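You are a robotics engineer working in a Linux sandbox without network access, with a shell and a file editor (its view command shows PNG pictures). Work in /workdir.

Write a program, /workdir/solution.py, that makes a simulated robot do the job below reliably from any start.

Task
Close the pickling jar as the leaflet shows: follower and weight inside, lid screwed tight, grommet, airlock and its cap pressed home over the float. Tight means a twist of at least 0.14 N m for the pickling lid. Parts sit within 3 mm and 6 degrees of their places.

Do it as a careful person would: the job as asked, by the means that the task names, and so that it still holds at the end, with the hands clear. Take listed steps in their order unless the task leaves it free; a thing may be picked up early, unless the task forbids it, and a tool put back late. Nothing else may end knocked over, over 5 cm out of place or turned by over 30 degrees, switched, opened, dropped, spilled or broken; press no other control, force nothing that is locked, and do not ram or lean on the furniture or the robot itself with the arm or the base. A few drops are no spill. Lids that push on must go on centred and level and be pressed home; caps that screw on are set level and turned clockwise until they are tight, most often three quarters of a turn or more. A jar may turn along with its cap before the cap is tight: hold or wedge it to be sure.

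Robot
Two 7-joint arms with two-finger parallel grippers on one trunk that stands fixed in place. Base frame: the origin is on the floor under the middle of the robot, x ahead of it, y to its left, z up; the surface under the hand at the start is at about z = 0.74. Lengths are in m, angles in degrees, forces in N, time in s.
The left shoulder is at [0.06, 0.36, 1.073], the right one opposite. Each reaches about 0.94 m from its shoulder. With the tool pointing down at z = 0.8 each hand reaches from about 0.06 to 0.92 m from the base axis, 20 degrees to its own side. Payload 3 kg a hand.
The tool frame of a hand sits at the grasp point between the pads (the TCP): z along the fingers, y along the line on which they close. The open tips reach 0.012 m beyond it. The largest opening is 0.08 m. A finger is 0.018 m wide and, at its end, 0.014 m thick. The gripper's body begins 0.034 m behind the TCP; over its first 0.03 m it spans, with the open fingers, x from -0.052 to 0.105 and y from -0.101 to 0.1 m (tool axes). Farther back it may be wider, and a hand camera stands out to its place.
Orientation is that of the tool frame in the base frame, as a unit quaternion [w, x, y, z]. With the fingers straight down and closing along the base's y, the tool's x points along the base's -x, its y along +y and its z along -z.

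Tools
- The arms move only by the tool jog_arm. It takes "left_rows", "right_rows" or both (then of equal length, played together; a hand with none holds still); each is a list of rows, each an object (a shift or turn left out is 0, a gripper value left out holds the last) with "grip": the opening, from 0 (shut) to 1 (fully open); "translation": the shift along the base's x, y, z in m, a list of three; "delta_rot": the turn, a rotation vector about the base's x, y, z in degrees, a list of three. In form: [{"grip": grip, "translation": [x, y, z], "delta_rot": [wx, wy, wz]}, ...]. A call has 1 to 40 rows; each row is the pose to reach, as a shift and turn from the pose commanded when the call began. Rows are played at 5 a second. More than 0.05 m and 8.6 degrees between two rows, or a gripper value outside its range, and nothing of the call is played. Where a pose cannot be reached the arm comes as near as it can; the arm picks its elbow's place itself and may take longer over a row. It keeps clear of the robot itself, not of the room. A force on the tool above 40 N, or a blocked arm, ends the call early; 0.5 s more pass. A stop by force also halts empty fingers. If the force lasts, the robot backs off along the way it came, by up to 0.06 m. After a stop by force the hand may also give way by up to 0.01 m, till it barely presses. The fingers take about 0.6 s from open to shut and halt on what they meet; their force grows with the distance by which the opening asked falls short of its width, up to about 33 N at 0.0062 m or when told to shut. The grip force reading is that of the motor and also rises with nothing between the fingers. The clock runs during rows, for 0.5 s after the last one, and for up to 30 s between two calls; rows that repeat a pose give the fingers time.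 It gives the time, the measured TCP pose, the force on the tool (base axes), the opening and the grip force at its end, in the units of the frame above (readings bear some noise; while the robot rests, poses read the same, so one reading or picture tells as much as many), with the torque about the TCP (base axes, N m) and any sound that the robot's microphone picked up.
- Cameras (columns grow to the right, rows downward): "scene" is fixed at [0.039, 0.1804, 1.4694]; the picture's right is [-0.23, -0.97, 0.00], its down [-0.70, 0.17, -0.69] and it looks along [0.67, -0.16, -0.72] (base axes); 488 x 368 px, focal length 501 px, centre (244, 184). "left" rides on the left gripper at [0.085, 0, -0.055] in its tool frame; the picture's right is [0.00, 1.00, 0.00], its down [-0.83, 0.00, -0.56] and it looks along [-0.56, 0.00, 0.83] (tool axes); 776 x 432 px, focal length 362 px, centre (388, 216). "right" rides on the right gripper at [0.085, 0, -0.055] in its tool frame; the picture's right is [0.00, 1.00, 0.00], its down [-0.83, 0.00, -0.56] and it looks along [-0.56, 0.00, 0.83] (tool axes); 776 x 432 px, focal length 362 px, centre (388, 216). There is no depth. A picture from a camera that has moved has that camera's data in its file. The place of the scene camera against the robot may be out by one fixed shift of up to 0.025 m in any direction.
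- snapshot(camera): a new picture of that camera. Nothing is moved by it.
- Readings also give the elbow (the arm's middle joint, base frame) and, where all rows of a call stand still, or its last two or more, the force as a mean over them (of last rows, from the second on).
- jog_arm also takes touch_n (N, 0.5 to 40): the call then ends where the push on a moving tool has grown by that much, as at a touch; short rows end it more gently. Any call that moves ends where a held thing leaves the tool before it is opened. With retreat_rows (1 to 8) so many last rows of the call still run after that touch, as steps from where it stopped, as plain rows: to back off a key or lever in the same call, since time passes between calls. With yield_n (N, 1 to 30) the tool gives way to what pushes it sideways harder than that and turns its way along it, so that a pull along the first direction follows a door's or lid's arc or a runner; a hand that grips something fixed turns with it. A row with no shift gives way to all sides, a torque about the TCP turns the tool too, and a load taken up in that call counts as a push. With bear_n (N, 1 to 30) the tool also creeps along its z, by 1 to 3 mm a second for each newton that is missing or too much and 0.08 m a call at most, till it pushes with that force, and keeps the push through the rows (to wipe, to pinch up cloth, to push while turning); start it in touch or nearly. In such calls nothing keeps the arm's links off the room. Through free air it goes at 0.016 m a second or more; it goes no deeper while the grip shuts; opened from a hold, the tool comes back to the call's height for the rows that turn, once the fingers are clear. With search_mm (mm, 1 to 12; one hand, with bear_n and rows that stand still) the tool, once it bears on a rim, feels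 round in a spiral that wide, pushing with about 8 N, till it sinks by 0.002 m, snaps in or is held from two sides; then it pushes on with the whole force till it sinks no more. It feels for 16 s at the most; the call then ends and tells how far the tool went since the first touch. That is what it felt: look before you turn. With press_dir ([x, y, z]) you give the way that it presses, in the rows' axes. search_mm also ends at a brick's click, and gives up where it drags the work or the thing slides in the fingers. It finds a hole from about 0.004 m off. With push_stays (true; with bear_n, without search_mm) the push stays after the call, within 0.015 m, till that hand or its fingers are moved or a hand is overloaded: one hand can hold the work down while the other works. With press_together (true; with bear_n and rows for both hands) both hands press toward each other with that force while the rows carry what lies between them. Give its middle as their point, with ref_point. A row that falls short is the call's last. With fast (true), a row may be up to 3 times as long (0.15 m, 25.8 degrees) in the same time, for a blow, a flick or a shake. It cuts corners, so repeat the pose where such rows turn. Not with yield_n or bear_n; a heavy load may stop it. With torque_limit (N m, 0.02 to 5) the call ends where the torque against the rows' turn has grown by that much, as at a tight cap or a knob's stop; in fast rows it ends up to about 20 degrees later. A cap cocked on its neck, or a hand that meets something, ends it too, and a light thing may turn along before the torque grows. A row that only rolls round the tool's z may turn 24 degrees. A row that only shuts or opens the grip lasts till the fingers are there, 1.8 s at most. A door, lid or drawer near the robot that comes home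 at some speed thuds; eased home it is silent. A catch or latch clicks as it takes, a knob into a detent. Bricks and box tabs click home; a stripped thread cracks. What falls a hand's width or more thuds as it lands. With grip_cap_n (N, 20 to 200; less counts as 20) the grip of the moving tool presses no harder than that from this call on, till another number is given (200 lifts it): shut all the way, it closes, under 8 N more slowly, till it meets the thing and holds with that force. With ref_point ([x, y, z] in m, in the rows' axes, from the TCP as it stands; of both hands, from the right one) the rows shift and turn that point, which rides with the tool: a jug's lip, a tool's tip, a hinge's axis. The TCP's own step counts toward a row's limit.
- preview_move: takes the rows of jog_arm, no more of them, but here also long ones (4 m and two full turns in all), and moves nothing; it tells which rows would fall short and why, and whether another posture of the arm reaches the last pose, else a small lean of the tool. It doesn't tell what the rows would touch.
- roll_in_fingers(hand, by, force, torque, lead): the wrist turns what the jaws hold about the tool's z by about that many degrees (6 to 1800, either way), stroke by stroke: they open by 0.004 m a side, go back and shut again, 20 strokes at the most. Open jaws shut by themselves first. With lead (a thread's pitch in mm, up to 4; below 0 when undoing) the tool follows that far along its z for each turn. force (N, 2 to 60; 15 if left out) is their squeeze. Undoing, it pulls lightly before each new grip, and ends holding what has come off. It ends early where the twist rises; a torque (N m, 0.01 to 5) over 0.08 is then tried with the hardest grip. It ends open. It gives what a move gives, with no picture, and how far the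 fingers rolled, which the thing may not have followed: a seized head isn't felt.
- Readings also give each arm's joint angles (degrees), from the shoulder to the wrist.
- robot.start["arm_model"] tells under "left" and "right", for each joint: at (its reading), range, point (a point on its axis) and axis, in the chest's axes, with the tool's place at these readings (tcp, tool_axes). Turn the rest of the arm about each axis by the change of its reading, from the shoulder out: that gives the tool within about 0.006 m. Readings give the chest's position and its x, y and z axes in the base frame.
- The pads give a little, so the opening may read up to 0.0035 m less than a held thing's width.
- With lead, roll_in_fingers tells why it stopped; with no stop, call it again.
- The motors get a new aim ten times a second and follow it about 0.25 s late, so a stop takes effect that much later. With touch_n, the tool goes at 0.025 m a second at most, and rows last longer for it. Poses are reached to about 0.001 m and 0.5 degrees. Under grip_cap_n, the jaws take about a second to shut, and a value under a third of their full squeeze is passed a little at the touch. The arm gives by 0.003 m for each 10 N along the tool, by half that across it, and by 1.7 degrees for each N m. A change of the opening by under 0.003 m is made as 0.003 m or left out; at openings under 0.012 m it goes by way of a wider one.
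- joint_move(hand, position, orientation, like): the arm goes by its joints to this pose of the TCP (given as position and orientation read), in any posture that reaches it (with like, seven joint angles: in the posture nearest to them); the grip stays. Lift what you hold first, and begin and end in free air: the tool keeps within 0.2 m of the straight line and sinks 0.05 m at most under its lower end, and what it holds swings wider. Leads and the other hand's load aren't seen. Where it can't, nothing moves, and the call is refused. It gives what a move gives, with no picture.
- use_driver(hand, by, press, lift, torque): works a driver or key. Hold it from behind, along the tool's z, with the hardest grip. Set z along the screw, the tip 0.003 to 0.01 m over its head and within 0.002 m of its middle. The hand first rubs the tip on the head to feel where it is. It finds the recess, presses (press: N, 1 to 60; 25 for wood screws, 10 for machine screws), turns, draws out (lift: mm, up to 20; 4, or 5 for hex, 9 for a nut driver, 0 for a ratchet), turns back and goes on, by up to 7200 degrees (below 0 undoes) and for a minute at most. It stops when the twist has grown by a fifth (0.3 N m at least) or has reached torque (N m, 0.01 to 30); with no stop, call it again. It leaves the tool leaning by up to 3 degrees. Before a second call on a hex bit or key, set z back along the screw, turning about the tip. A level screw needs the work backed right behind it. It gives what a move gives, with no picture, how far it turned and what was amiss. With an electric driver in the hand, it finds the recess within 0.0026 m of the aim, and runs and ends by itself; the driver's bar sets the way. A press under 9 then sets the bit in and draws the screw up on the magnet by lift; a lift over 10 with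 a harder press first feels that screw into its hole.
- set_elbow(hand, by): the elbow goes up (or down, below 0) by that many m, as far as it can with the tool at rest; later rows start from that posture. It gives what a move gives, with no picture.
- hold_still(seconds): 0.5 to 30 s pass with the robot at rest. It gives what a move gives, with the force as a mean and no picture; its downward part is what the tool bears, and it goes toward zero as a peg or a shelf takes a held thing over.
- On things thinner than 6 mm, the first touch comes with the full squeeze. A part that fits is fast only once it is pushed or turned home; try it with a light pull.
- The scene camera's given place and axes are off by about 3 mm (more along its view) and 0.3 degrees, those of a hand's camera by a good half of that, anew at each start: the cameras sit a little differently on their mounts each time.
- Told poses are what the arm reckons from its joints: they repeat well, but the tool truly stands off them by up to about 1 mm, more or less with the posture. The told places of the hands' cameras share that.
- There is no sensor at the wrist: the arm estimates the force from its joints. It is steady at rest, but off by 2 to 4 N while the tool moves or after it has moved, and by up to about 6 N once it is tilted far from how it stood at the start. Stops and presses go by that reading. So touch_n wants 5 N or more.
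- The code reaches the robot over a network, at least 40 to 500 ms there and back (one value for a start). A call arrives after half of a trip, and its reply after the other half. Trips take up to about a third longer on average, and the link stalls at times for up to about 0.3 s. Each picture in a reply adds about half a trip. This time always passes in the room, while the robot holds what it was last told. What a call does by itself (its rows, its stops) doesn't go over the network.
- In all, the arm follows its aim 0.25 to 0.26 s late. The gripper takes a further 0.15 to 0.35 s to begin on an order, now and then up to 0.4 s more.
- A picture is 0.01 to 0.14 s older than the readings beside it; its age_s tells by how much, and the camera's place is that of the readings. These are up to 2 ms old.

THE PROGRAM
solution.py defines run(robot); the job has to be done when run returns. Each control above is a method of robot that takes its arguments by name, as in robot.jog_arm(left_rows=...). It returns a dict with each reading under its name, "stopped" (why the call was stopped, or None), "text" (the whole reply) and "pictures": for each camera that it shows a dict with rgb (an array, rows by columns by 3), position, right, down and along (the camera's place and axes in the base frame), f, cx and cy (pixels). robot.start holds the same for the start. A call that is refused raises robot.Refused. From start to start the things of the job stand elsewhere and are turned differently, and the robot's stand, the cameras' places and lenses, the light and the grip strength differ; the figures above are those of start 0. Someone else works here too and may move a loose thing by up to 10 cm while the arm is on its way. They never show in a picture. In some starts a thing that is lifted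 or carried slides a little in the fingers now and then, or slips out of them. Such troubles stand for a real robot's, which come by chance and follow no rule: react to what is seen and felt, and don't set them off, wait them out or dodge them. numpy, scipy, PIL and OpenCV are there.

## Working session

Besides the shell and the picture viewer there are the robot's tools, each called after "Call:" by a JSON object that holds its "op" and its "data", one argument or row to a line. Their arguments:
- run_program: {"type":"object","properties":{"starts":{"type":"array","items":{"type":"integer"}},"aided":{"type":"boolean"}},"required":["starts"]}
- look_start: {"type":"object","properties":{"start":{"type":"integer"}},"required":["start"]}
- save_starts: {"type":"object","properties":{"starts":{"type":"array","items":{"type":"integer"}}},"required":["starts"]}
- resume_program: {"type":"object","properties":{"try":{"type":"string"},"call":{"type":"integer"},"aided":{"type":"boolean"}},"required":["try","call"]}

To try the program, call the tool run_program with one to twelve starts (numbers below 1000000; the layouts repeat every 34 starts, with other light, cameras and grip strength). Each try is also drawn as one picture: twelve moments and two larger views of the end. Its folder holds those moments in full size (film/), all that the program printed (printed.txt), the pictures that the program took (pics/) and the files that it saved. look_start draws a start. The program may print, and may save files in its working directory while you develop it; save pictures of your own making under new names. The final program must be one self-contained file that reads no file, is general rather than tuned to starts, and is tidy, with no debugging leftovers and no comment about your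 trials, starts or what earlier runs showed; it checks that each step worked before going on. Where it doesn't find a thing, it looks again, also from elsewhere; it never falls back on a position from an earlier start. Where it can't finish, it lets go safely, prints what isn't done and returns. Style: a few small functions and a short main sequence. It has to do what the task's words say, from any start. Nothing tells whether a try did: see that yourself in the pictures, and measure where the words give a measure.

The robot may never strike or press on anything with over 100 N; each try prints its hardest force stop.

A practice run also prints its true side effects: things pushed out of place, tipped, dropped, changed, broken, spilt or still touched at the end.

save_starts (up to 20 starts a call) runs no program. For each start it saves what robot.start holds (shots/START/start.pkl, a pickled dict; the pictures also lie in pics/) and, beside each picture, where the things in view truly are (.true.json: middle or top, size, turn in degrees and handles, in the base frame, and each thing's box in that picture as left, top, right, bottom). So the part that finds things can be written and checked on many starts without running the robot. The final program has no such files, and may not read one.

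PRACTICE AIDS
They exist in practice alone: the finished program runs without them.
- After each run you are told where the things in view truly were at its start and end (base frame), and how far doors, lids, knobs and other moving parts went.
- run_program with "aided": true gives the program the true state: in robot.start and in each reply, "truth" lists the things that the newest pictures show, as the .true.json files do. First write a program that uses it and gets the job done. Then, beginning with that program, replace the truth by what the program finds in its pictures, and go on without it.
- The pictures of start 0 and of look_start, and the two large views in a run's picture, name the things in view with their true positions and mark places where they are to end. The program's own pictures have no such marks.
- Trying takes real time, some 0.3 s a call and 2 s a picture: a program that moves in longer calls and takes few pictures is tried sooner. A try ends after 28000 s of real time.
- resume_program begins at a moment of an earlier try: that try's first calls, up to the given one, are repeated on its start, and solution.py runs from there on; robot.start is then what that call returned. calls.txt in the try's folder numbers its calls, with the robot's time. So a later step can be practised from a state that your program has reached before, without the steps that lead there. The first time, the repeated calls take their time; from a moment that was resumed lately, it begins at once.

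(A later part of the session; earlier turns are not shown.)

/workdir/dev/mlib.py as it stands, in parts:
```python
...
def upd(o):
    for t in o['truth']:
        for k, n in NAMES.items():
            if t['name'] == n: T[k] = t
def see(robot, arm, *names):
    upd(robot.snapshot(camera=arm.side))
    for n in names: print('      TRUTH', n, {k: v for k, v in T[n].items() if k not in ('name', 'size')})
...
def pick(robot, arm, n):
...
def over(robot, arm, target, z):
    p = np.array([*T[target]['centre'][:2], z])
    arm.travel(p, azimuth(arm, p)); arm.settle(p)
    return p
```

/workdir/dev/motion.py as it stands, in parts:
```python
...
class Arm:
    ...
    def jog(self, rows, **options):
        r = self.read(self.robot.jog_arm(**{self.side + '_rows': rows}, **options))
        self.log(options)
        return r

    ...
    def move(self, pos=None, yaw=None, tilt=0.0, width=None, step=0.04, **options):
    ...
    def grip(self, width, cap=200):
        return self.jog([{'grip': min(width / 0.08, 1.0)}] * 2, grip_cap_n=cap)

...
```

```bash
cd /workdir; cat $(ls -d runs/* | tail -1)/printed.txt | cut -c1-420 | head -30
```

```text
   137.5 l [0.5969 0.1195 0.8806] yaw -213.7 z [ 0.008 -0.002] F [-0.1  0.5  0.5] T [0.15 0.03 0.23] w 0.0745 g 0.1 {'grip_cap_n': 200}
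      TRUTH lid {'centre': [0.595, 0.119, 0.878], 'yaw': 124.0, 'tilt': 0, 'foot_top_z': [0.867, 0.889]}
      TRUTH jar {'centre': [0.595, 0.119, 0.81], 'yaw': -95.0, 'tilt': 0, 'foot_top_z': [0.74, 0.88]}
   142.0 l [0.5921 0.12   0.8717] yaw -74.4 z [-0.006 -0.001] F [ 0.8 -0.2  0.4] T [0.12 0.02 0.06] w 0.0745 g 0.1 {}
   146.3 l [0.5953 0.1183 0.8824] yaw 65.8 z [-0.003  0.008] F [ 0.6  0.6 -0.3] T [0.15 0.1  0.09] w 0.0745 g 0.1 {}
   148.2 l [0.5951 0.1186 0.8823] yaw 65.7 z [-0.003  0.008] F [ 0.7  0.4 -0.1] T [0.13 0.09 0.09] w 0.0612 g 30.6 {'grip_cap_n': 200}
      TRUTH lid {'centre': [0.595, 0.119, 0.878], 'yaw': 124.0, 'tilt': 0, 'foot_top_z': [0.867, 0.889]}
      TRUTH jar {'centre': [0.595, 0.119, 0.81], 'yaw': -95.0, 'tilt': 0, 'foot_top_z': [0.74, 0.88]}
   150.3 l [0.596  0.1188 0.8824] yaw 51.2 z [0.    0.004] F [-2.5  1.5 19.5] T [0.3  0.15 0.21] w 0.0612 g 30.8 {'bear_n': 20, 'torque_limit': 0.3}
      TRUTH lid {'centre': [0.597, 0.12, 0.878], 'yaw': 109.0, 'tilt': 0, 'foot_top_z': [0.867, 0.889]}
      TRUTH jar {'centre': [0.597, 0.12, 0.81], 'yaw': -97.0, 'tilt': 0, 'foot_top_z': [0.74, 0.88]}
   151.9 l [0.5978 0.118  0.8815] yaw 36.3 z [0.008 0.007] F [ 1.7  1.2 17.1] T [0.09 0.06 0.4 ] w 0.0612 g 30.9 {'bear_n': 20, 'torque_limit': 0.3}
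      TRUTH lid {'centre': [0.599, 0.118, 0.878], 'yaw': 94.0, 'tilt': 0, 'foot_top_z': [0.867, 0.889]}
      TRUTH jar {'centre': [0.599, 0.118, 0.81], 'yaw': -103.0, 'tilt': 0, 'foot_top_z': [0.74, 0.88]}
   153.6 l [0.5975 0.1177 0.881 ] yaw 21.3 z [0.01  0.002] F [ 2.8  1.3 19.7] T [0.14 0.12 0.4 ] w 0.0612 g 30.8 {'bear_n': 20, 'torque_limit': 0.3}
      TRUTH lid {'centre': [0.599, 0.118, 0.878], 'yaw': 80.0, 'tilt': 0, 'foot_top_z': [0.867, 0.889]}
      TRUTH jar {'centre': [0.599, 0.118, 0.81], 'yaw': -118.0, 'tilt': 0, 'foot_top_z': [0.74, 0.88]}
   155.3 l [0.5973 0.1175 0.8804] yaw 6.5 z [0.014 0.003] F [ 1.5 -1.5 19. ] T [0.27 0.22 0.44] w 0.0612 g 30.5 {'bear_n': 20, 'torque_limit': 0.3}
      TRUTH lid {'centre': [0.598, 0.117, 0.878], 'yaw': 65.0, 'tilt': 0, 'foot_top_z': [0.867, 0.889]}
      TRUTH jar {'centre': [0.598, 0.117, 0.81], 'yaw': -132.0, 'tilt': 0, 'foot_top_z': [0.74, 0.88]}
   157.0 l [0.5983 0.1174 0.8805] yaw -8.6 z [ 0.014 -0.001] F [ 0.5  0.6 21.2] T [-0.02  0.14  0.49] w 0.0612 g 30.3 {'bear_n': 20, 'torque_limit': 0.3}
      TRUTH lid {'centre': [0.599, 0.116, 0.878], 'yaw': 50.0, 'tilt': 0, 'foot_top_z': [0.867, 0.889]}
      TRUTH jar {'centre': [0.599, 0.116, 0.81], 'yaw': -148.0, 'tilt': 0, 'foot_top_z': [0.74, 0.88]}
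   158.9 l [0.5973 0.1165 0.8803] yaw -23.5 z [ 0.015 -0.005] F [ 2.8 -1.6 21. ] T [-0.25  0.33  0.56] w 0.0612 g 30.5 {'bear_n': 20, 'torque_limit': 0.3}
      TRUTH lid {'centre': [0.598, 0.115, 0.878], 'yaw': 35.0, 'tilt': 0, 'foot_top_z': [0.867, 0.889]}
      TRUTH jar {'centre': [0.599, 0.115, 0.81], 'yaw': -162.0, 'tilt': 0, 'foot_top_z': [0.74, 0.88]}
   160.6 l [0.5977 0.1166 0.8803] yaw -38.8 z [ 0.013 -0.011] F [ 3.6 -2.8 17.6] T [-0.07  0.23  0.48] w 0.0612 g 31.0 {'bear_n': 20, 'torque_limit': 0.3}
      TRUTH lid {'centre': [0.599, 0.115, 0.878], 'yaw': 20.0, 'tilt': 0, 'foot_top_z': [0.867, 0.889]}
      TRUTH jar {'centre': [0.599, 0.115, 0.81], 'yaw': -178.0, 'tilt': 0, 'foot_top_z': [0.74, 0.88]}
   162.3 l [0.5971 0.1164 0.8804] yaw -53.7 z [ 0.012 -0.013] F [-0.8 -1.9 21.1] T [-0.2   0.46  0.34] w 0.0612 g 31.3 {'bear_n': 20, 'torque_limit': 0.3}
```

```bash
cd /workdir; cat > dev/m3.py <<'E'
def still(arm, n=5, **o): return arm.jog([{}] * n, **o)
def run(robot):
    upd(robot.start)
    arm = Arm(robot, 'left')
    for n, tgt, z0, z1 in [('grommet', 'lid', 0.918, 0.895), ('airlock', 'grommet', 0.967, 0.93), ('float', 'airlock', 0.995, 0.962), ('cap', 'airlock', 0.975, 0.945)]:
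        pick(robot, arm, n)
        p = over(robot, arm, tgt, z0 + 0.015); see(robot, arm, n, tgt, 'jar')
        arm.move([*p[:2], z0]); see(robot, arm, n, tgt)
        arm.move([*p[:2], z1], touch_n=5, step=0.002); see(robot, arm, n, tgt)
        if n != 'float':
            for f in (5, 10, 15, 20, 25, 30):
                still(arm, bear_n=f); see(robot, arm, n, tgt)
        arm.grip(arm.width + 0.012); see(robot, arm, n, tgt)
        arm.move(arm.pos + [0, 0, 0.04], step=0.01); see(robot, arm, n, tgt, 'jar')
E
cat dev/motion.py dev/mlib.py dev/m3.py > solution.py; tail -3 runs/011_start17/calls.txt
```

```text
177 179.7 s snapshot
178 180.7 s jog_arm
179 180.8 s snapshot
```

Call:
{"op": "resume_program", "data": {
  "try": "runs/011_start17",
  "call": 178,
  "aided": true
}}

```text
start 17: the program ran to its end; ended at 319 s after 144 calls; force stops 0; side effects: none; picture: runs/012_start17/film.png
truly, at the start (base frame, m): pickling jar middle [0.594, 0.122, 0.81], turned -79.0 degrees; pickle follower middle [0.706, -0.033, 0.755], turned 163.0 degrees; pickling weight middle [0.476, -0.122, 0.749], turned -44.0 degrees; airlock float middle [0.45, -0.031, 0.755], turned -16.0 degrees; pickling lid middle [0.714, 0.122, 0.751], turned -141.0 degrees; rubber grommet middle [0.605, -0.1, 0.749], turned -70.0 degrees; airlock middle [0.364, -0.091, 0.777], turned -144.0 degrees; airlock cap middle [0.447, 0.117, 0.746], turned -124.0 degrees; pickling jar leaflet middle [0.557, -0.294, 0.873], turned -179.0 degrees; drying block middle [0.364, -0.091, 0.75], turned -144.0 degrees
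truly, at the end (base frame, m): pickling jar middle [0.595, 0.116, 0.81], turned 48.0 degrees; pickle follower middle [0.595, 0.117, 0.863], turned -67.0 degrees; airlock float middle [0.596, 0.114, 0.929], turned 5.0 degrees; pickling lid middle [0.595, 0.116, 0.878], turned -114.0 degrees; rubber grommet middle [0.595, 0.116, 0.89], turned -47.0 degrees; airlock middle [0.595, 0.116, 0.916], turned -112.0 degrees; airlock cap middle [0.595, 0.116, 0.946], turned -116.0 degrees; drying block middle [0.363, -0.091, 0.75], turned -144.0 degrees; pickling jar leaflet middle [0.557, -0.294, 0.873], turned -179.0 degrees
-24.5 z [0.009 0.004] F [1.7 1.4 8.7] T [0.06 0.17 0.18] w 0.0405 g 18.3 {'bear_n': 10}
      TRUTH cap {'centre': [0.595, 0.115, 0.947], 'yaw': -116.0, 'tilt': 0, 'foot_top_z': [0.941, 0.954]}
      TRUTH airlock {'centre': [0.595, 0.116, 0.916], 'yaw': -112.0, 'tilt': 0, 'foot_top_z': [0.883, 0.949]}
   309.4 l [0.5961 0.1162 0.9553] yaw -24.6 z [0.011 0.004] F [ 0.   1.1 14.4] T [0.08 0.17 0.16] w 0.0405 g 18.3 {'bear_n': 15}
      TRUTH cap {'centre': [0.595, 0.115, 0.947], 'yaw': -116.0, 'tilt': 0, 'foot_top_z': [0.941, 0.954]}
      TRUTH airlock {'centre': [0.595, 0.116, 0.916], 'yaw': -112.0, 'tilt': 0, 'foot_top_z': [0.883, 0.949]}
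   311.1 l [0.5965 0.1154 0.9529] yaw -24.5 z [0.013 0.003] F [-0.8  3.8 19.4] T [0.02 0.15 0.08] w 0.0405 g 18.4 {'bear_n': 20} heard: snap, pop
      TRUTH cap {'centre': [0.595, 0.115, 0.946], 'yaw': -116.0, 'tilt': 1, 'foot_top_z': [0.94, 0.953]}
      TRUTH airlock {'centre': [0.595, 0.115, 0.916], 'yaw': -112.0, 'tilt': 1, 'foot_top_z': [0.883, 0.95]}
   312.8 l [0.5965 0.1156 0.9474] yaw -24.5 z [ 0.012 -0.001] F [-0.8  3.2 19.9] T [-0.07  0.1   0.17] w 0.0408 g 19.1 {'bear_n': 25} heard: snap
      TRUTH cap {'centre': [0.595, 0.115, 0.946], 'yaw': -116.0, 'tilt': 0, 'foot_top_z': [0.94, 0.953]}
      TRUTH airlock {'centre': [0.595, 0.115, 0.916], 'yaw': -112.0, 'tilt': 0, 'foot_top_z': [0.883, 0.949]}
   314.5 l [0.5966 0.1155 0.9474] yaw -24.5 z [ 0.014 -0.001] F [-2.4  3.9 29.6] T [-0.11  0.18  0.17] w 0.0408 g 19.0 {'bear_n': 30}
      TRUTH cap {'centre': [0.595, 0.115, 0.946], 'yaw': -116.0, 'tilt': 0, 'foot_top_z': [0.94, 0.953]}
      TRUTH airlock {'centre': [0.595, 0.115, 0.916], 'yaw': -112.0, 'tilt': 0, 'foot_top_z': [0.883, 0.949]}
   316.9 l [0.5964 0.1157 0.9474] yaw -24.5 z [ 0.014 -0.003] F [1.1 1.2 0.3] T [-0.02  0.01  0.16] w 0.0525 g 0.1 {'grip_cap_n': 200}
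      TRUTH cap {'centre': [0.595, 0.116, 0.946], 'yaw': -116.0, 'tilt': 0, 'foot_top_z': [0.94, 0.953]}
      TRUTH airlock {'centre': [0.595, 0.116, 0.916], 'yaw': -112.0, 'tilt': 0, 'foot_top_z': [0.883, 0.949]}
   318.6 l [0.5952 0.1161 0.9719] yaw -24.6 z [-0.013  0.005] F [1.3 0.7 1.3] T [0.04 0.13 0.01] w 0.0525 g 0.0 {}
      TRUTH cap {'centre': [0.595, 0.116, 0.946], 'yaw': -116.0, 'tilt': 0, 'foot_top_z': [0.94, 0.953]}
      TRUTH airlock {'centre': [0.595, 0.116, 0.916], 'yaw': -112.0, 'tilt': 0, 'foot_top_z': [0.883, 0.949]}
      TRUTH jar {'centre': [0.595, 0.116, 0.81], 'yaw': 48.0, 'tilt': 0, 'foot_top_z': [0.74, 0.88]}
```

```bash
cd /workdir; cat $(ls -d runs/* | tail -1)/printed.txt | cut -c1-250 | sed "s/'centre': //; s/'foot_top_z': //" | awk '!/\{\}$/ || /TRUTH/'
```

```text
PICK grommet
   plan 0.027000000000000007 -40.16559369373673
      TRUTH grommet {[0.605, -0.1, 0.749], 'yaw': -70.0, 'tilt': 0, [0.74, 0.758]}
   195.9 l [ 0.6054 -0.0998  0.7587] yaw -40.2 z [0. 0.] F [1.4 0.1 0.4] T [0.09 0.06 0.21] w 0.0160 g 16.0 {'grip_cap_n': 20}
      TRUTH grommet {[0.604, -0.1, 0.749], 'yaw': -63.0, 'tilt': 0, [0.74, 0.758]}
      TRUTH grommet {[0.603, -0.1, 0.779], 'yaw': -63.0, 'tilt': 0, [0.77, 0.788]}
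      TRUTH grommet {[0.594, 0.115, 0.924], 'yaw': -47.0, 'tilt': 0, [0.915, 0.933]}
      TRUTH lid {[0.594, 0.116, 0.878], 'yaw': -114.0, 'tilt': 0, [0.867, 0.889]}
      TRUTH jar {[0.594, 0.116, 0.81], 'yaw': 48.0, 'tilt': 0, [0.74, 0.88]}
      TRUTH grommet {[0.593, 0.116, 0.908], 'yaw': -47.0, 'tilt': 0, [0.899, 0.917]}
      TRUTH lid {[0.594, 0.116, 0.878], 'yaw': -114.0, 'tilt': 0, [0.867, 0.889]}
   207.7 l [0.5936 0.1159 0.9077] yaw -24.8 z [ 0.002 -0.002] F [ 2.  -0.2  0.1] T [0.14 0.13 0.16] w 0.0235 g 20.3 {'touch_n': 5} stopped in row 7 (left hand): the force on the tool changed by as much as was asked; the commanded pose now lies on the
      TRUTH grommet {[0.593, 0.115, 0.898], 'yaw': -47.0, 'tilt': 0, [0.889, 0.907]}
      TRUTH lid {[0.594, 0.116, 0.878], 'yaw': -114.0, 'tilt': 0, [0.867, 0.889]}
   209.5 l [0.5937 0.1158 0.9077] yaw -24.8 z [ 0.002 -0.002] F [0.9 0.5 4.1] T [0.14 0.19 0.15] w 0.0235 g 20.2 {'bear_n': 5}
      TRUTH grommet {[0.593, 0.115, 0.898], 'yaw': -47.0, 'tilt': 0, [0.889, 0.907]}
      TRUTH lid {[0.595, 0.116, 0.878], 'yaw': -114.0, 'tilt': 0, [0.867, 0.889]}
   211.2 l [0.594  0.1157 0.9077] yaw -24.8 z [ 0.002 -0.002] F [-1.1  1.4 10.1] T [0.12 0.21 0.14] w 0.0235 g 20.8 {'bear_n': 10}
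      TRUTH grommet {[0.593, 0.115, 0.898], 'yaw': -47.0, 'tilt': 1, [0.889, 0.907]}
      TRUTH lid {[0.595, 0.116, 0.878], 'yaw': -114.0, 'tilt': 0, [0.867, 0.889]}
   212.9 l [0.595  0.1164 0.9012] yaw -24.6 z [0.007 0.003] F [-1.1  4.3 15.2] T [0.27 0.15 0.21] w 0.0238 g 20.4 {'bear_n': 15}
      TRUTH grommet {[0.594, 0.116, 0.891], 'yaw': -47.0, 'tilt': 1, [0.882, 0.901]}
      TRUTH lid {[0.595, 0.116, 0.878], 'yaw': -114.0, 'tilt': 0, [0.867, 0.889]}
   214.6 l [0.595  0.1163 0.9011] yaw -24.4 z [0.008 0.009] F [ 0.8  5.  18.3] T [0.34 0.05 0.2 ] w 0.0238 g 20.5 {'bear_n': 20}
      TRUTH grommet {[0.594, 0.116, 0.891], 'yaw': -47.0, 'tilt': 1, [0.882, 0.9]}
      TRUTH lid {[0.595, 0.116, 0.878], 'yaw': -114.0, 'tilt': 0, [0.867, 0.889]}
   216.3 l [0.5951 0.1163 0.9011] yaw -24.4 z [0.01  0.008] F [-2.4  4.6 24.4] T [0.38 0.08 0.22] w 0.0238 g 20.5 {'bear_n': 25}
      TRUTH grommet {[0.595, 0.116, 0.891], 'yaw': -47.0, 'tilt': 1, [0.882, 0.9]}
      TRUTH lid {[0.595, 0.116, 0.878], 'yaw': -114.0, 'tilt': 0, [0.867, 0.889]}
   218.0 l [0.5952 0.1162 0.901 ] yaw -24.4 z [0.012 0.008] F [-3.   6.7 30.3] T [0.45 0.09 0.24] w 0.0238 g 21.7 {'bear_n': 30}
      TRUTH grommet {[0.595, 0.116, 0.891], 'yaw': -47.0, 'tilt': 1, [0.882, 0.9]}
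      TRUTH lid {[0.595, 0.116, 0.878], 'yaw': -114.0, 'tilt': 0, [0.867, 0.889]}
   220.2 l [0.595  0.1162 0.9014] yaw -24.4 z [0.012 0.008] F [ 1.6  0.  -0.1] T [0.11 0.14 0.01] w 0.0357 g 0.1 {'grip_cap_n': 200}
      TRUTH grommet {[0.595, 0.116, 0.891], 'yaw': -49.0, 'tilt': 0, [0.882, 0.9]}
      TRUTH lid {[0.595, 0.116, 0.878], 'yaw': -114.0, 'tilt': 0, [0.867, 0.889]}
      TRUTH grommet {[0.595, 0.116, 0.891], 'yaw': -49.0, 'tilt': 0, [0.882, 0.9]}
      TRUTH lid {[0.595, 0.116, 0.878], 'yaw': -114.0, 'tilt': 0, [0.867, 0.889]}
      TRUTH jar {[0.595, 0.116, 0.81], 'yaw': 48.0, 'tilt': 0, [0.74, 0.88]}
PICK airlock
   plan 0.030000000000000027 -56.01775867047258
      TRUTH airlock {[0.364, -0.091, 0.777], 'yaw': -144.0, 'tilt': 0, [0.744, 0.81]}
   233.1 l [ 0.3639 -0.0906  0.8022] yaw -56.2 z [-0.001 -0.006] F [ 1.9 -0.4  0.7] T [0.17 0.09 0.1 ] w 0.0338 g 18.2 {'grip_cap_n': 20}
      TRUTH airlock {[0.363, -0.091, 0.777], 'yaw': -144.0, 'tilt': 0, [0.744, 0.81]}
      TRUTH airlock {[0.363, -0.091, 0.807], 'yaw': -144.0, 'tilt': 1, [0.774, 0.84]}
      TRUTH airlock {[0.595, 0.115, 0.956], 'yaw': -112.0, 'tilt': 0, [0.923, 0.989]}
      TRUTH grommet {[0.595, 0.116, 0.891], 'yaw': -49.0, 'tilt': 0, [0.882, 0.9]}
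      TRUTH jar {[0.595, 0.116, 0.81], 'yaw': 48.0, 'tilt': 0, [0.74, 0.88]}
      TRUTH airlock {[0.594, 0.115, 0.942], 'yaw': -112.0, 'tilt': 1, [0.909, 0.976]}
      TRUTH grommet {[0.595, 0.116, 0.891], 'yaw': -49.0, 'tilt': 0, [0.882, 0.9]}
   243.9 l [0.5957 0.1159 0.9441] yaw -24.5 z [-0.006  0.001] F [0.3 0.7 2.7] T [0.08 0.03 0.09] w 0.0340 g 19.3 {'touch_n': 5} stopped in row 15 (left hand): the force on the tool changed by as much as was asked; the commanded pose now lies on the r
      TRUTH airlock {[0.595, 0.115, 0.919], 'yaw': -112.0, 'tilt': 1, [0.885, 0.952]}
      TRUTH grommet {[0.595, 0.116, 0.891], 'yaw': -47.0, 'tilt': 1, [0.882, 0.9]}
   245.6 l [0.595  0.1163 0.9438] yaw -24.5 z [-0.002  0.   ] F [0.2 0.5 4.6] T [ 0.09 -0.02  0.05] w 0.0340 g 18.0 {'bear_n': 5}
      TRUTH airlock {[0.594, 0.116, 0.918], 'yaw': -112.0, 'tilt': 1, [0.885, 0.952]}
      TRUTH grommet {[0.594, 0.116, 0.891], 'yaw': -47.0, 'tilt': 0, [0.882, 0.9]}
   247.4 l [0.5957 0.1159 0.9437] yaw -24.5 z [0. 0.] F [-0.3  0.7  9.8] T [0.11 0.01 0.04] w 0.0340 g 18.6 {'bear_n': 10}
      TRUTH airlock {[0.595, 0.115, 0.918], 'yaw': -112.0, 'tilt': 0, [0.885, 0.951]}
      TRUTH grommet {[0.595, 0.116, 0.891], 'yaw': -47.0, 'tilt': 0, [0.882, 0.9]}
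   249.1 l [0.5956 0.1159 0.9435] yaw -24.4 z [ 0.004 -0.001] F [ 0.4  1.1 13.7] T [ 0.15 -0.06  0.05] w 0.0340 g 18.8 {'bear_n': 15}
      TRUTH airlock {[0.595, 0.115, 0.918], 'yaw': -112.0, 'tilt': 0, [0.885, 0.951]}
      TRUTH grommet {[0.595, 0.116, 0.891], 'yaw': -47.0, 'tilt': 0, [0.882, 0.9]}
   250.8 l [0.5958 0.116  0.9422] yaw -24.4 z [ 0.004 -0.001] F [-1.   2.1 19.9] T [0.24 0.06 0.07] w 0.0340 g 19.5 {'bear_n': 20} heard: snap
      TRUTH airlock {[0.595, 0.115, 0.917], 'yaw': -112.0, 'tilt': 1, [0.884, 0.95]}
      TRUTH grommet {[0.595, 0.116, 0.891], 'yaw': -47.0, 'tilt': 1, [0.882, 0.9]}
   252.5 l [0.5958 0.1164 0.9403] yaw -24.4 z [ 0.008 -0.002] F [-2.8  3.8 25.3] T [0.07 0.03 0.16] w 0.0340 g 18.6 {'bear_n': 25} heard: snap
      TRUTH airlock {[0.595, 0.116, 0.916], 'yaw': -112.0, 'tilt': 0, [0.883, 0.949]}
      TRUTH grommet {[0.595, 0.116, 0.89], 'yaw': -47.0, 'tilt': 0, [0.881, 0.899]}
   254.2 l [0.5968 0.1159 0.9305] yaw -24.4 z [ 0.008 -0.002] F [ 0.5  1.6 23.5] T [0.01 0.17 0.13] w 0.0340 g 18.7 {'bear_n': 30}
      TRUTH airlock {[0.595, 0.116, 0.916], 'yaw': -112.0, 'tilt': 0, [0.883, 0.949]}
      TRUTH grommet {[0.595, 0.116, 0.89], 'yaw': -47.0, 'tilt': 0, [0.881, 0.899]}
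   256.5 l [0.5967 0.1159 0.9306] yaw -24.4 z [ 0.005 -0.003] F [1.6 0.8 0.5] T [-0.03  0.06  0.14] w 0.0460 g 0.1 {'grip_cap_n': 200}
      TRUTH airlock {[0.595, 0.116, 0.916], 'yaw': -112.0, 'tilt': 0, [0.883, 0.949]}
      TRUTH grommet {[0.595, 0.116, 0.89], 'yaw': -47.0, 'tilt': 0, [0.881, 0.899]}
      TRUTH airlock {[0.595, 0.116, 0.916], 'yaw': -112.0, 'tilt': 0, [0.883, 0.949]}
      TRUTH grommet {[0.595, 0.116, 0.89], 'yaw': -47.0, 'tilt': 0, [0.881, 0.899]}
      TRUTH jar {[0.595, 0.116, 0.81], 'yaw': 48.0, 'tilt': 0, [0.74, 0.88]}
PICK float
   plan 0.027243721299970804 -45.07336203354922
      TRUTH float {[0.45, -0.031, 0.755], 'yaw': -16.0, 'tilt': 0, [0.74, 0.77]}
   267.0 l [ 0.4502 -0.0304  0.7754] yaw -45.2 z [-0.002 -0.01 ] F [ 1.7  0.1 -0.6] T [0.02 0.14 0.11] w 0.0192 g 18.0 {'grip_cap_n': 20}
      TRUTH float {[0.45, -0.032, 0.755], 'yaw': -16.0, 'tilt': 0, [0.74, 0.77]}
      TRUTH float {[0.45, -0.031, 0.786], 'yaw': -16.0, 'tilt': 1, [0.771, 0.801]}
      TRUTH float {[0.595, 0.116, 0.99], 'yaw': 5.0, 'tilt': 1, [0.975, 1.005]}
      TRUTH airlock {[0.595, 0.116, 0.916], 'yaw': -112.0, 'tilt': 0, [0.883, 0.949]}
      TRUTH jar {[0.595, 0.116, 0.81], 'yaw': 48.0, 'tilt': 0, [0.74, 0.88]}
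      TRUTH float {[0.596, 0.115, 0.974], 'yaw': 5.0, 'tilt': 1, [0.958, 0.989]}
      TRUTH airlock {[0.595, 0.116, 0.916], 'yaw': -112.0, 'tilt': 0, [0.883, 0.949]}
   280.6 l [0.5954 0.1158 0.962 ] yaw -24.3 z [ 0.002 -0.002] F [ 2.  -0.1  0.9] T [0.11 0.18 0.19] w 0.0192 g 17.6 {'touch_n': 5}
      TRUTH float {[0.595, 0.115, 0.941], 'yaw': 5.0, 'tilt': 0, [0.926, 0.956]}
      TRUTH airlock {[0.595, 0.116, 0.916], 'yaw': -112.0, 'tilt': 0, [0.883, 0.949]}
   281.9 l [0.5954 0.1158 0.9619] yaw -24.3 z [ 0.002 -0.002] F [ 2.2 -0.2  1. ] T [0.12 0.21 0.19] w 0.0312 g 0.0 {'grip_cap_n': 200}
      TRUTH float {[0.595, 0.115, 0.929], 'yaw': 5.0, 'tilt': 0, [0.914, 0.944]}
      TRUTH airlock {[0.595, 0.116, 0.916], 'yaw': -112.0, 'tilt': 0, [0.883, 0.949]}
      TRUTH float {[0.595, 0.115, 0.929], 'yaw': 5.0, 'tilt': 0, [0.914, 0.944]}
      TRUTH airlock {[0.595, 0.116, 0.916], 'yaw': -112.0, 'tilt': 0, [0.883, 0.949]}
      TRUTH jar {[0.595, 0.116, 0.81], 'yaw': 48.0, 'tilt': 0, [0.74, 0.88]}
PICK cap
   plan 0.022000000000000002 -32.12499844038752
      TRUTH cap {[0.447, 0.117, 0.746], 'yaw': -124.0, 'tilt': 0, [0.74, 0.752]}
   292.1 l [0.4472 0.1167 0.7543] yaw -32.2 z [0.002 0.001] F [ 1.3  1.2 -0.2] T [-0.01  0.17  0.15] w 0.0405 g 18.4 {'grip_cap_n': 20}
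      TRUTH cap {[0.446, 0.116, 0.746], 'yaw': -124.0, 'tilt': 0, [0.74, 0.753]}
      TRUTH cap {[0.446, 0.117, 0.776], 'yaw': -124.0, 'tilt': 0, [0.77, 0.783]}
      TRUTH cap {[0.595, 0.116, 0.982], 'yaw': -116.0, 'tilt': 0, [0.976, 0.989]}
      TRUTH airlock {[0.595, 0.116, 0.916], 'yaw': -112.0, 'tilt': 0, [0.883, 0.949]}
      TRUTH jar {[0.595, 0.116, 0.81], 'yaw': 48.0, 'tilt': 0, [0.74, 0.88]}
      TRUTH cap {[0.594, 0.115, 0.967], 'yaw': -116.0, 'tilt': 0, [0.961, 0.973]}
      TRUTH airlock {[0.595, 0.116, 0.916], 'yaw': -112.0, 'tilt': 0, [0.883, 0.949]}
   304.4 l [0.5953 0.1159 0.9558] yaw -24.6 z [0.003 0.005] F [1.3 0.6 1.6] T [0.   0.12 0.22] w 0.0405 g 18.8 {'touch_n': 5} stopped in row 12 (left hand): the force on the tool changed by as much as was asked; the commanded pose now lies on the row
      TRUTH cap {[0.594, 0.115, 0.948], 'yaw': -116.0, 'tilt': 0, [0.941, 0.954]}
      TRUTH airlock {[0.595, 0.116, 0.916], 'yaw': -112.0, 'tilt': 0, [0.883, 0.949]}
   306.1 l [0.5956 0.1159 0.9556] yaw -24.6 z [0.005 0.005] F [1.  1.1 5.2] T [-0.01  0.16  0.22] w 0.0405 g 18.4 {'bear_n': 5}
      TRUTH cap {[0.595, 0.115, 0.948], 'yaw': -116.0, 'tilt': 0, [0.941, 0.954]}
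      TRUTH airlock {[0.595, 0.116, 0.916], 'yaw': -112.0, 'tilt': 0, [0.883, 0.949]}
   307.8 l [0.5955 0.1159 0.9555] yaw -24.5 z [0.009 0.004] F [1.7 1.4 8.7] T [0.06 0.17 0.18] w 0.0405 g 18.3 {'bear_n': 10}
      TRUTH cap {[0.595, 0.115, 0.947], 'yaw': -116.0, 'tilt': 0, [0.941, 0.954]}
      TRUTH airlock {[0.595, 0.116, 0.916], 'yaw': -112.0, 'tilt': 0, [0.883, 0.949]}
   309.4 l [0.5961 0.1162 0.9553] yaw -24.6 z [0.011 0.004] F [ 0.   1.1 14.4] T [0.08 0.17 0.16] w 0.0405 g 18.3 {'bear_n': 15}
      TRUTH cap {[0.595, 0.115, 0.947], 'yaw': -116.0, 'tilt': 0, [0.941, 0.954]}
      TRUTH airlock {[0.595, 0.116, 0.916], 'yaw': -112.0, 'tilt': 0, [0.883, 0.949]}
   311.1 l [0.5965 0.1154 0.9529] yaw -24.5 z [0.013 0.003] F [-0.8  3.8 19.4] T [0.02 0.15 0.08] w 0.0405 g 18.4 {'bear_n': 20} heard: snap, pop
      TRUTH cap {[0.595, 0.115, 0.946], 'yaw': -116.0, 'tilt': 1, [0.94, 0.953]}
      TRUTH airlock {[0.595, 0.115, 0.916], 'yaw': -112.0, 'tilt': 1, [0.883, 0.95]}
   312.8 l [0.5965 0.1156 0.9474] yaw -24.5 z [ 0.012 -0.001] F [-0.8  3.2 19.9] T [-0.07  0.1   0.17] w 0.0408 g 19.1 {'bear_n': 25} heard: snap
      TRUTH cap {[0.595, 0.115, 0.946], 'yaw': -116.0, 'tilt': 0, [0.94, 0.953]}
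      TRUTH airlock {[0.595, 0.115, 0.916], 'yaw': -112.0, 'tilt': 0, [0.883, 0.949]}
   314.5 l [0.5966 0.1155 0.9474] yaw -24.5 z [ 0.014 -0.001] F [-2.4  3.9 29.6] T [-0.11  0.18  0.17] w 0.0408 g 19.0 {'bear_n': 30}
      TRUTH cap {[0.595, 0.115, 0.946], 'yaw': -116.0, 'tilt': 0, [0.94, 0.953]}
      TRUTH airlock {[0.595, 0.115, 0.916], 'yaw': -112.0, 'tilt': 0, [0.883, 0.949]}
   316.9 l [0.5964 0.1157 0.9474] yaw -24.5 z [ 0.014 -0.003] F [1.1 1.2 0.3] T [-0.02  0.01  0.16] w 0.0525 g 0.1 {'grip_cap_n': 200}
      TRUTH cap {[0.595, 0.116, 0.946], 'yaw': -116.0, 'tilt': 0, [0.94, 0.953]}
      TRUTH airlock {[0.595, 0.116, 0.916], 'yaw': -112.0, 'tilt': 0, [0.883, 0.949]}
      TRUTH cap {[0.595, 0.116, 0.946], 'yaw': -116.0, 'tilt': 0, [0.94, 0.953]}
      TRUTH airlock {[0.595, 0.116, 0.916], 'yaw': -112.0, 'tilt': 0, [0.883, 0.949]}
      TRUTH jar {[0.595, 0.116, 0.81], 'yaw': 48.0, 'tilt': 0, [0.74, 0.88]}
```

View /workdir/runs/012_start17/film.png

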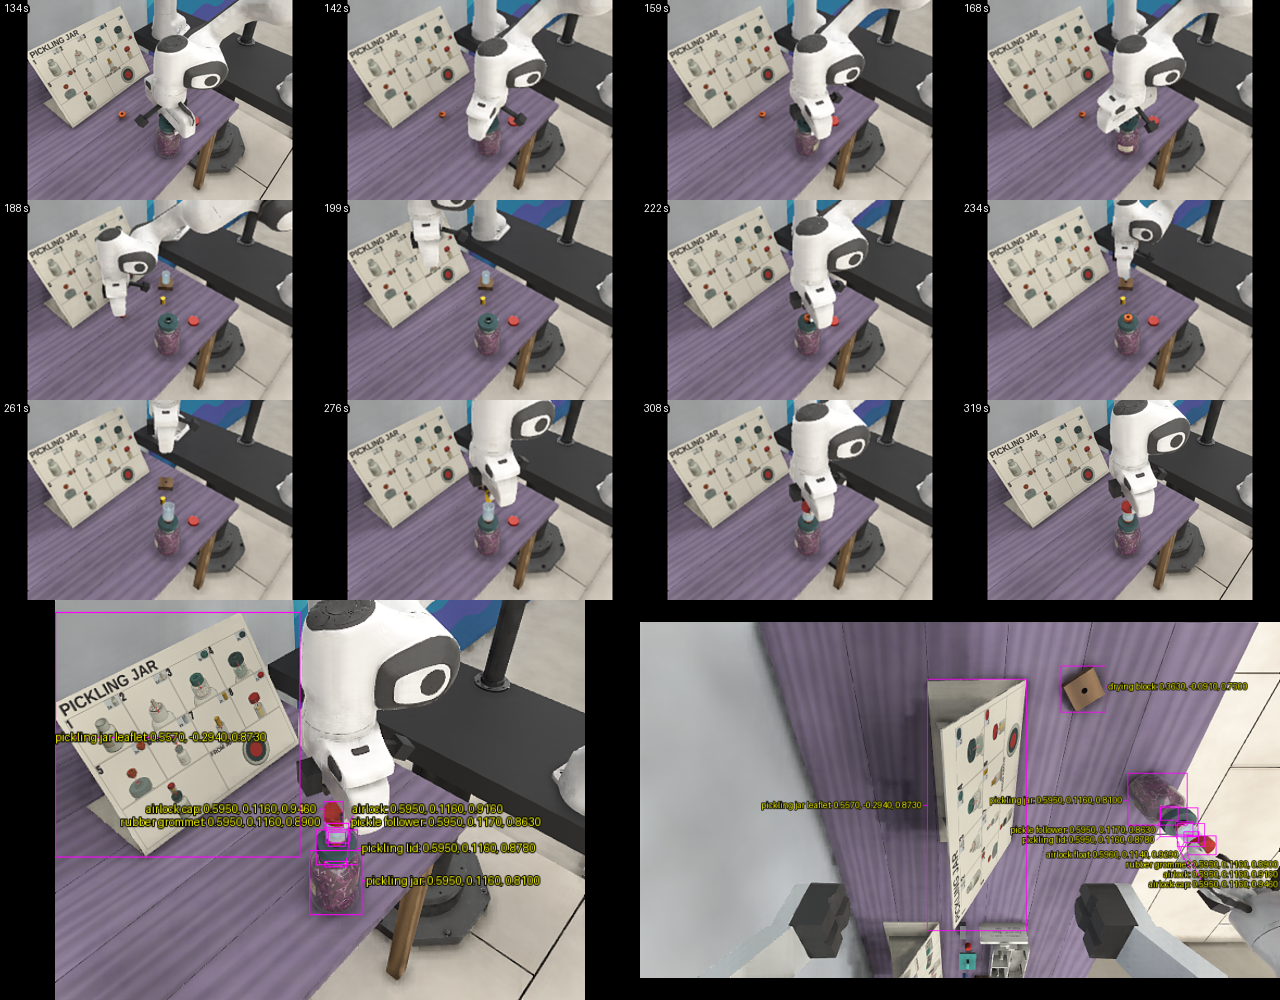

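```bash
cd /workdir; ls runs/009_start17/pics | grep png | tr '\n' ' '; echo; ls runs/012_start17/pics | grep png | tr '\n' ' '; cat > dev/mont.py <<'E'
import sys, cv2, numpy as np
# usage: mont.py out cols scale files...
out, cols, sc = sys.argv[1], int(sys.argv[2]), float(sys.argv[3])
ims=[]
for f in sys.argv[4:]:
    im=cv2.imread(f)
    if im.shape[1]==776: im=im[::-1,::-1][:,138:638]
    im=cv2.resize(im,(int(500*sc),int(432*sc)),interpolation=cv2.INTER_CUBIC if sc>1 else cv2.INTER_AREA).copy()
    cv2.putText(im,f.split('/')[-1][:-4],(3,im.shape[0]-5),0,0.5,(0,255,255),1); ims.append(im)
while len(ims)%cols: ims.append(ims[0]*0)
cv2.imwrite(out,np.vstack([np.hstack(ims[i:i+cols]) for i in range(0,len(ims),cols)]))
E
```

```text
000_left.png 000_right.png 000_scene.png 005_left.png 015_left.png 018_left.png 027_left.png 030_left.png 032_left.png 034_left.png 039_left.png 047_left.png 049_left.png 059_left.png 061_left.png 063_left.png 066_left.png 070_left.png 075_left.png 077_left.png 087_left.png 089_left.png 091_left.png 094_left.png 096_left.png 098_left.png 100_left.png 103_left.png 105_left.png 107_left.png 109_left.png 112_left.png 114_left.png 116_left.png 118_left.png 121_left.png 
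214_left.png 222_left.png 224_left.png 233_left.png 235_left.png 237_left.png 240_left.png 242_left.png 244_left.png 246_left.png 248_left.png 250_left.png 252_left.png 255_left.png 259_left.png 266_left.png 269_left.png 274_left.png 276_left.png 278_left.png 280_left.png 283_left.png 285_left.png 287_left.png 289_left.png 291_left.png 293_left.png 295_left.png 300_left.png 304_left.png 306_left.png 315_left.png 317_left.png 319_left.png 321_left.png 323_left.png 327_left.png 332_left.png 334_left.png 342_left.png 344_left.png 346_left.png 348_left.png 351_left.png 353_left.png 355_left.png 357_left.png 359_left.png 361_left.png 363_left.png 
```

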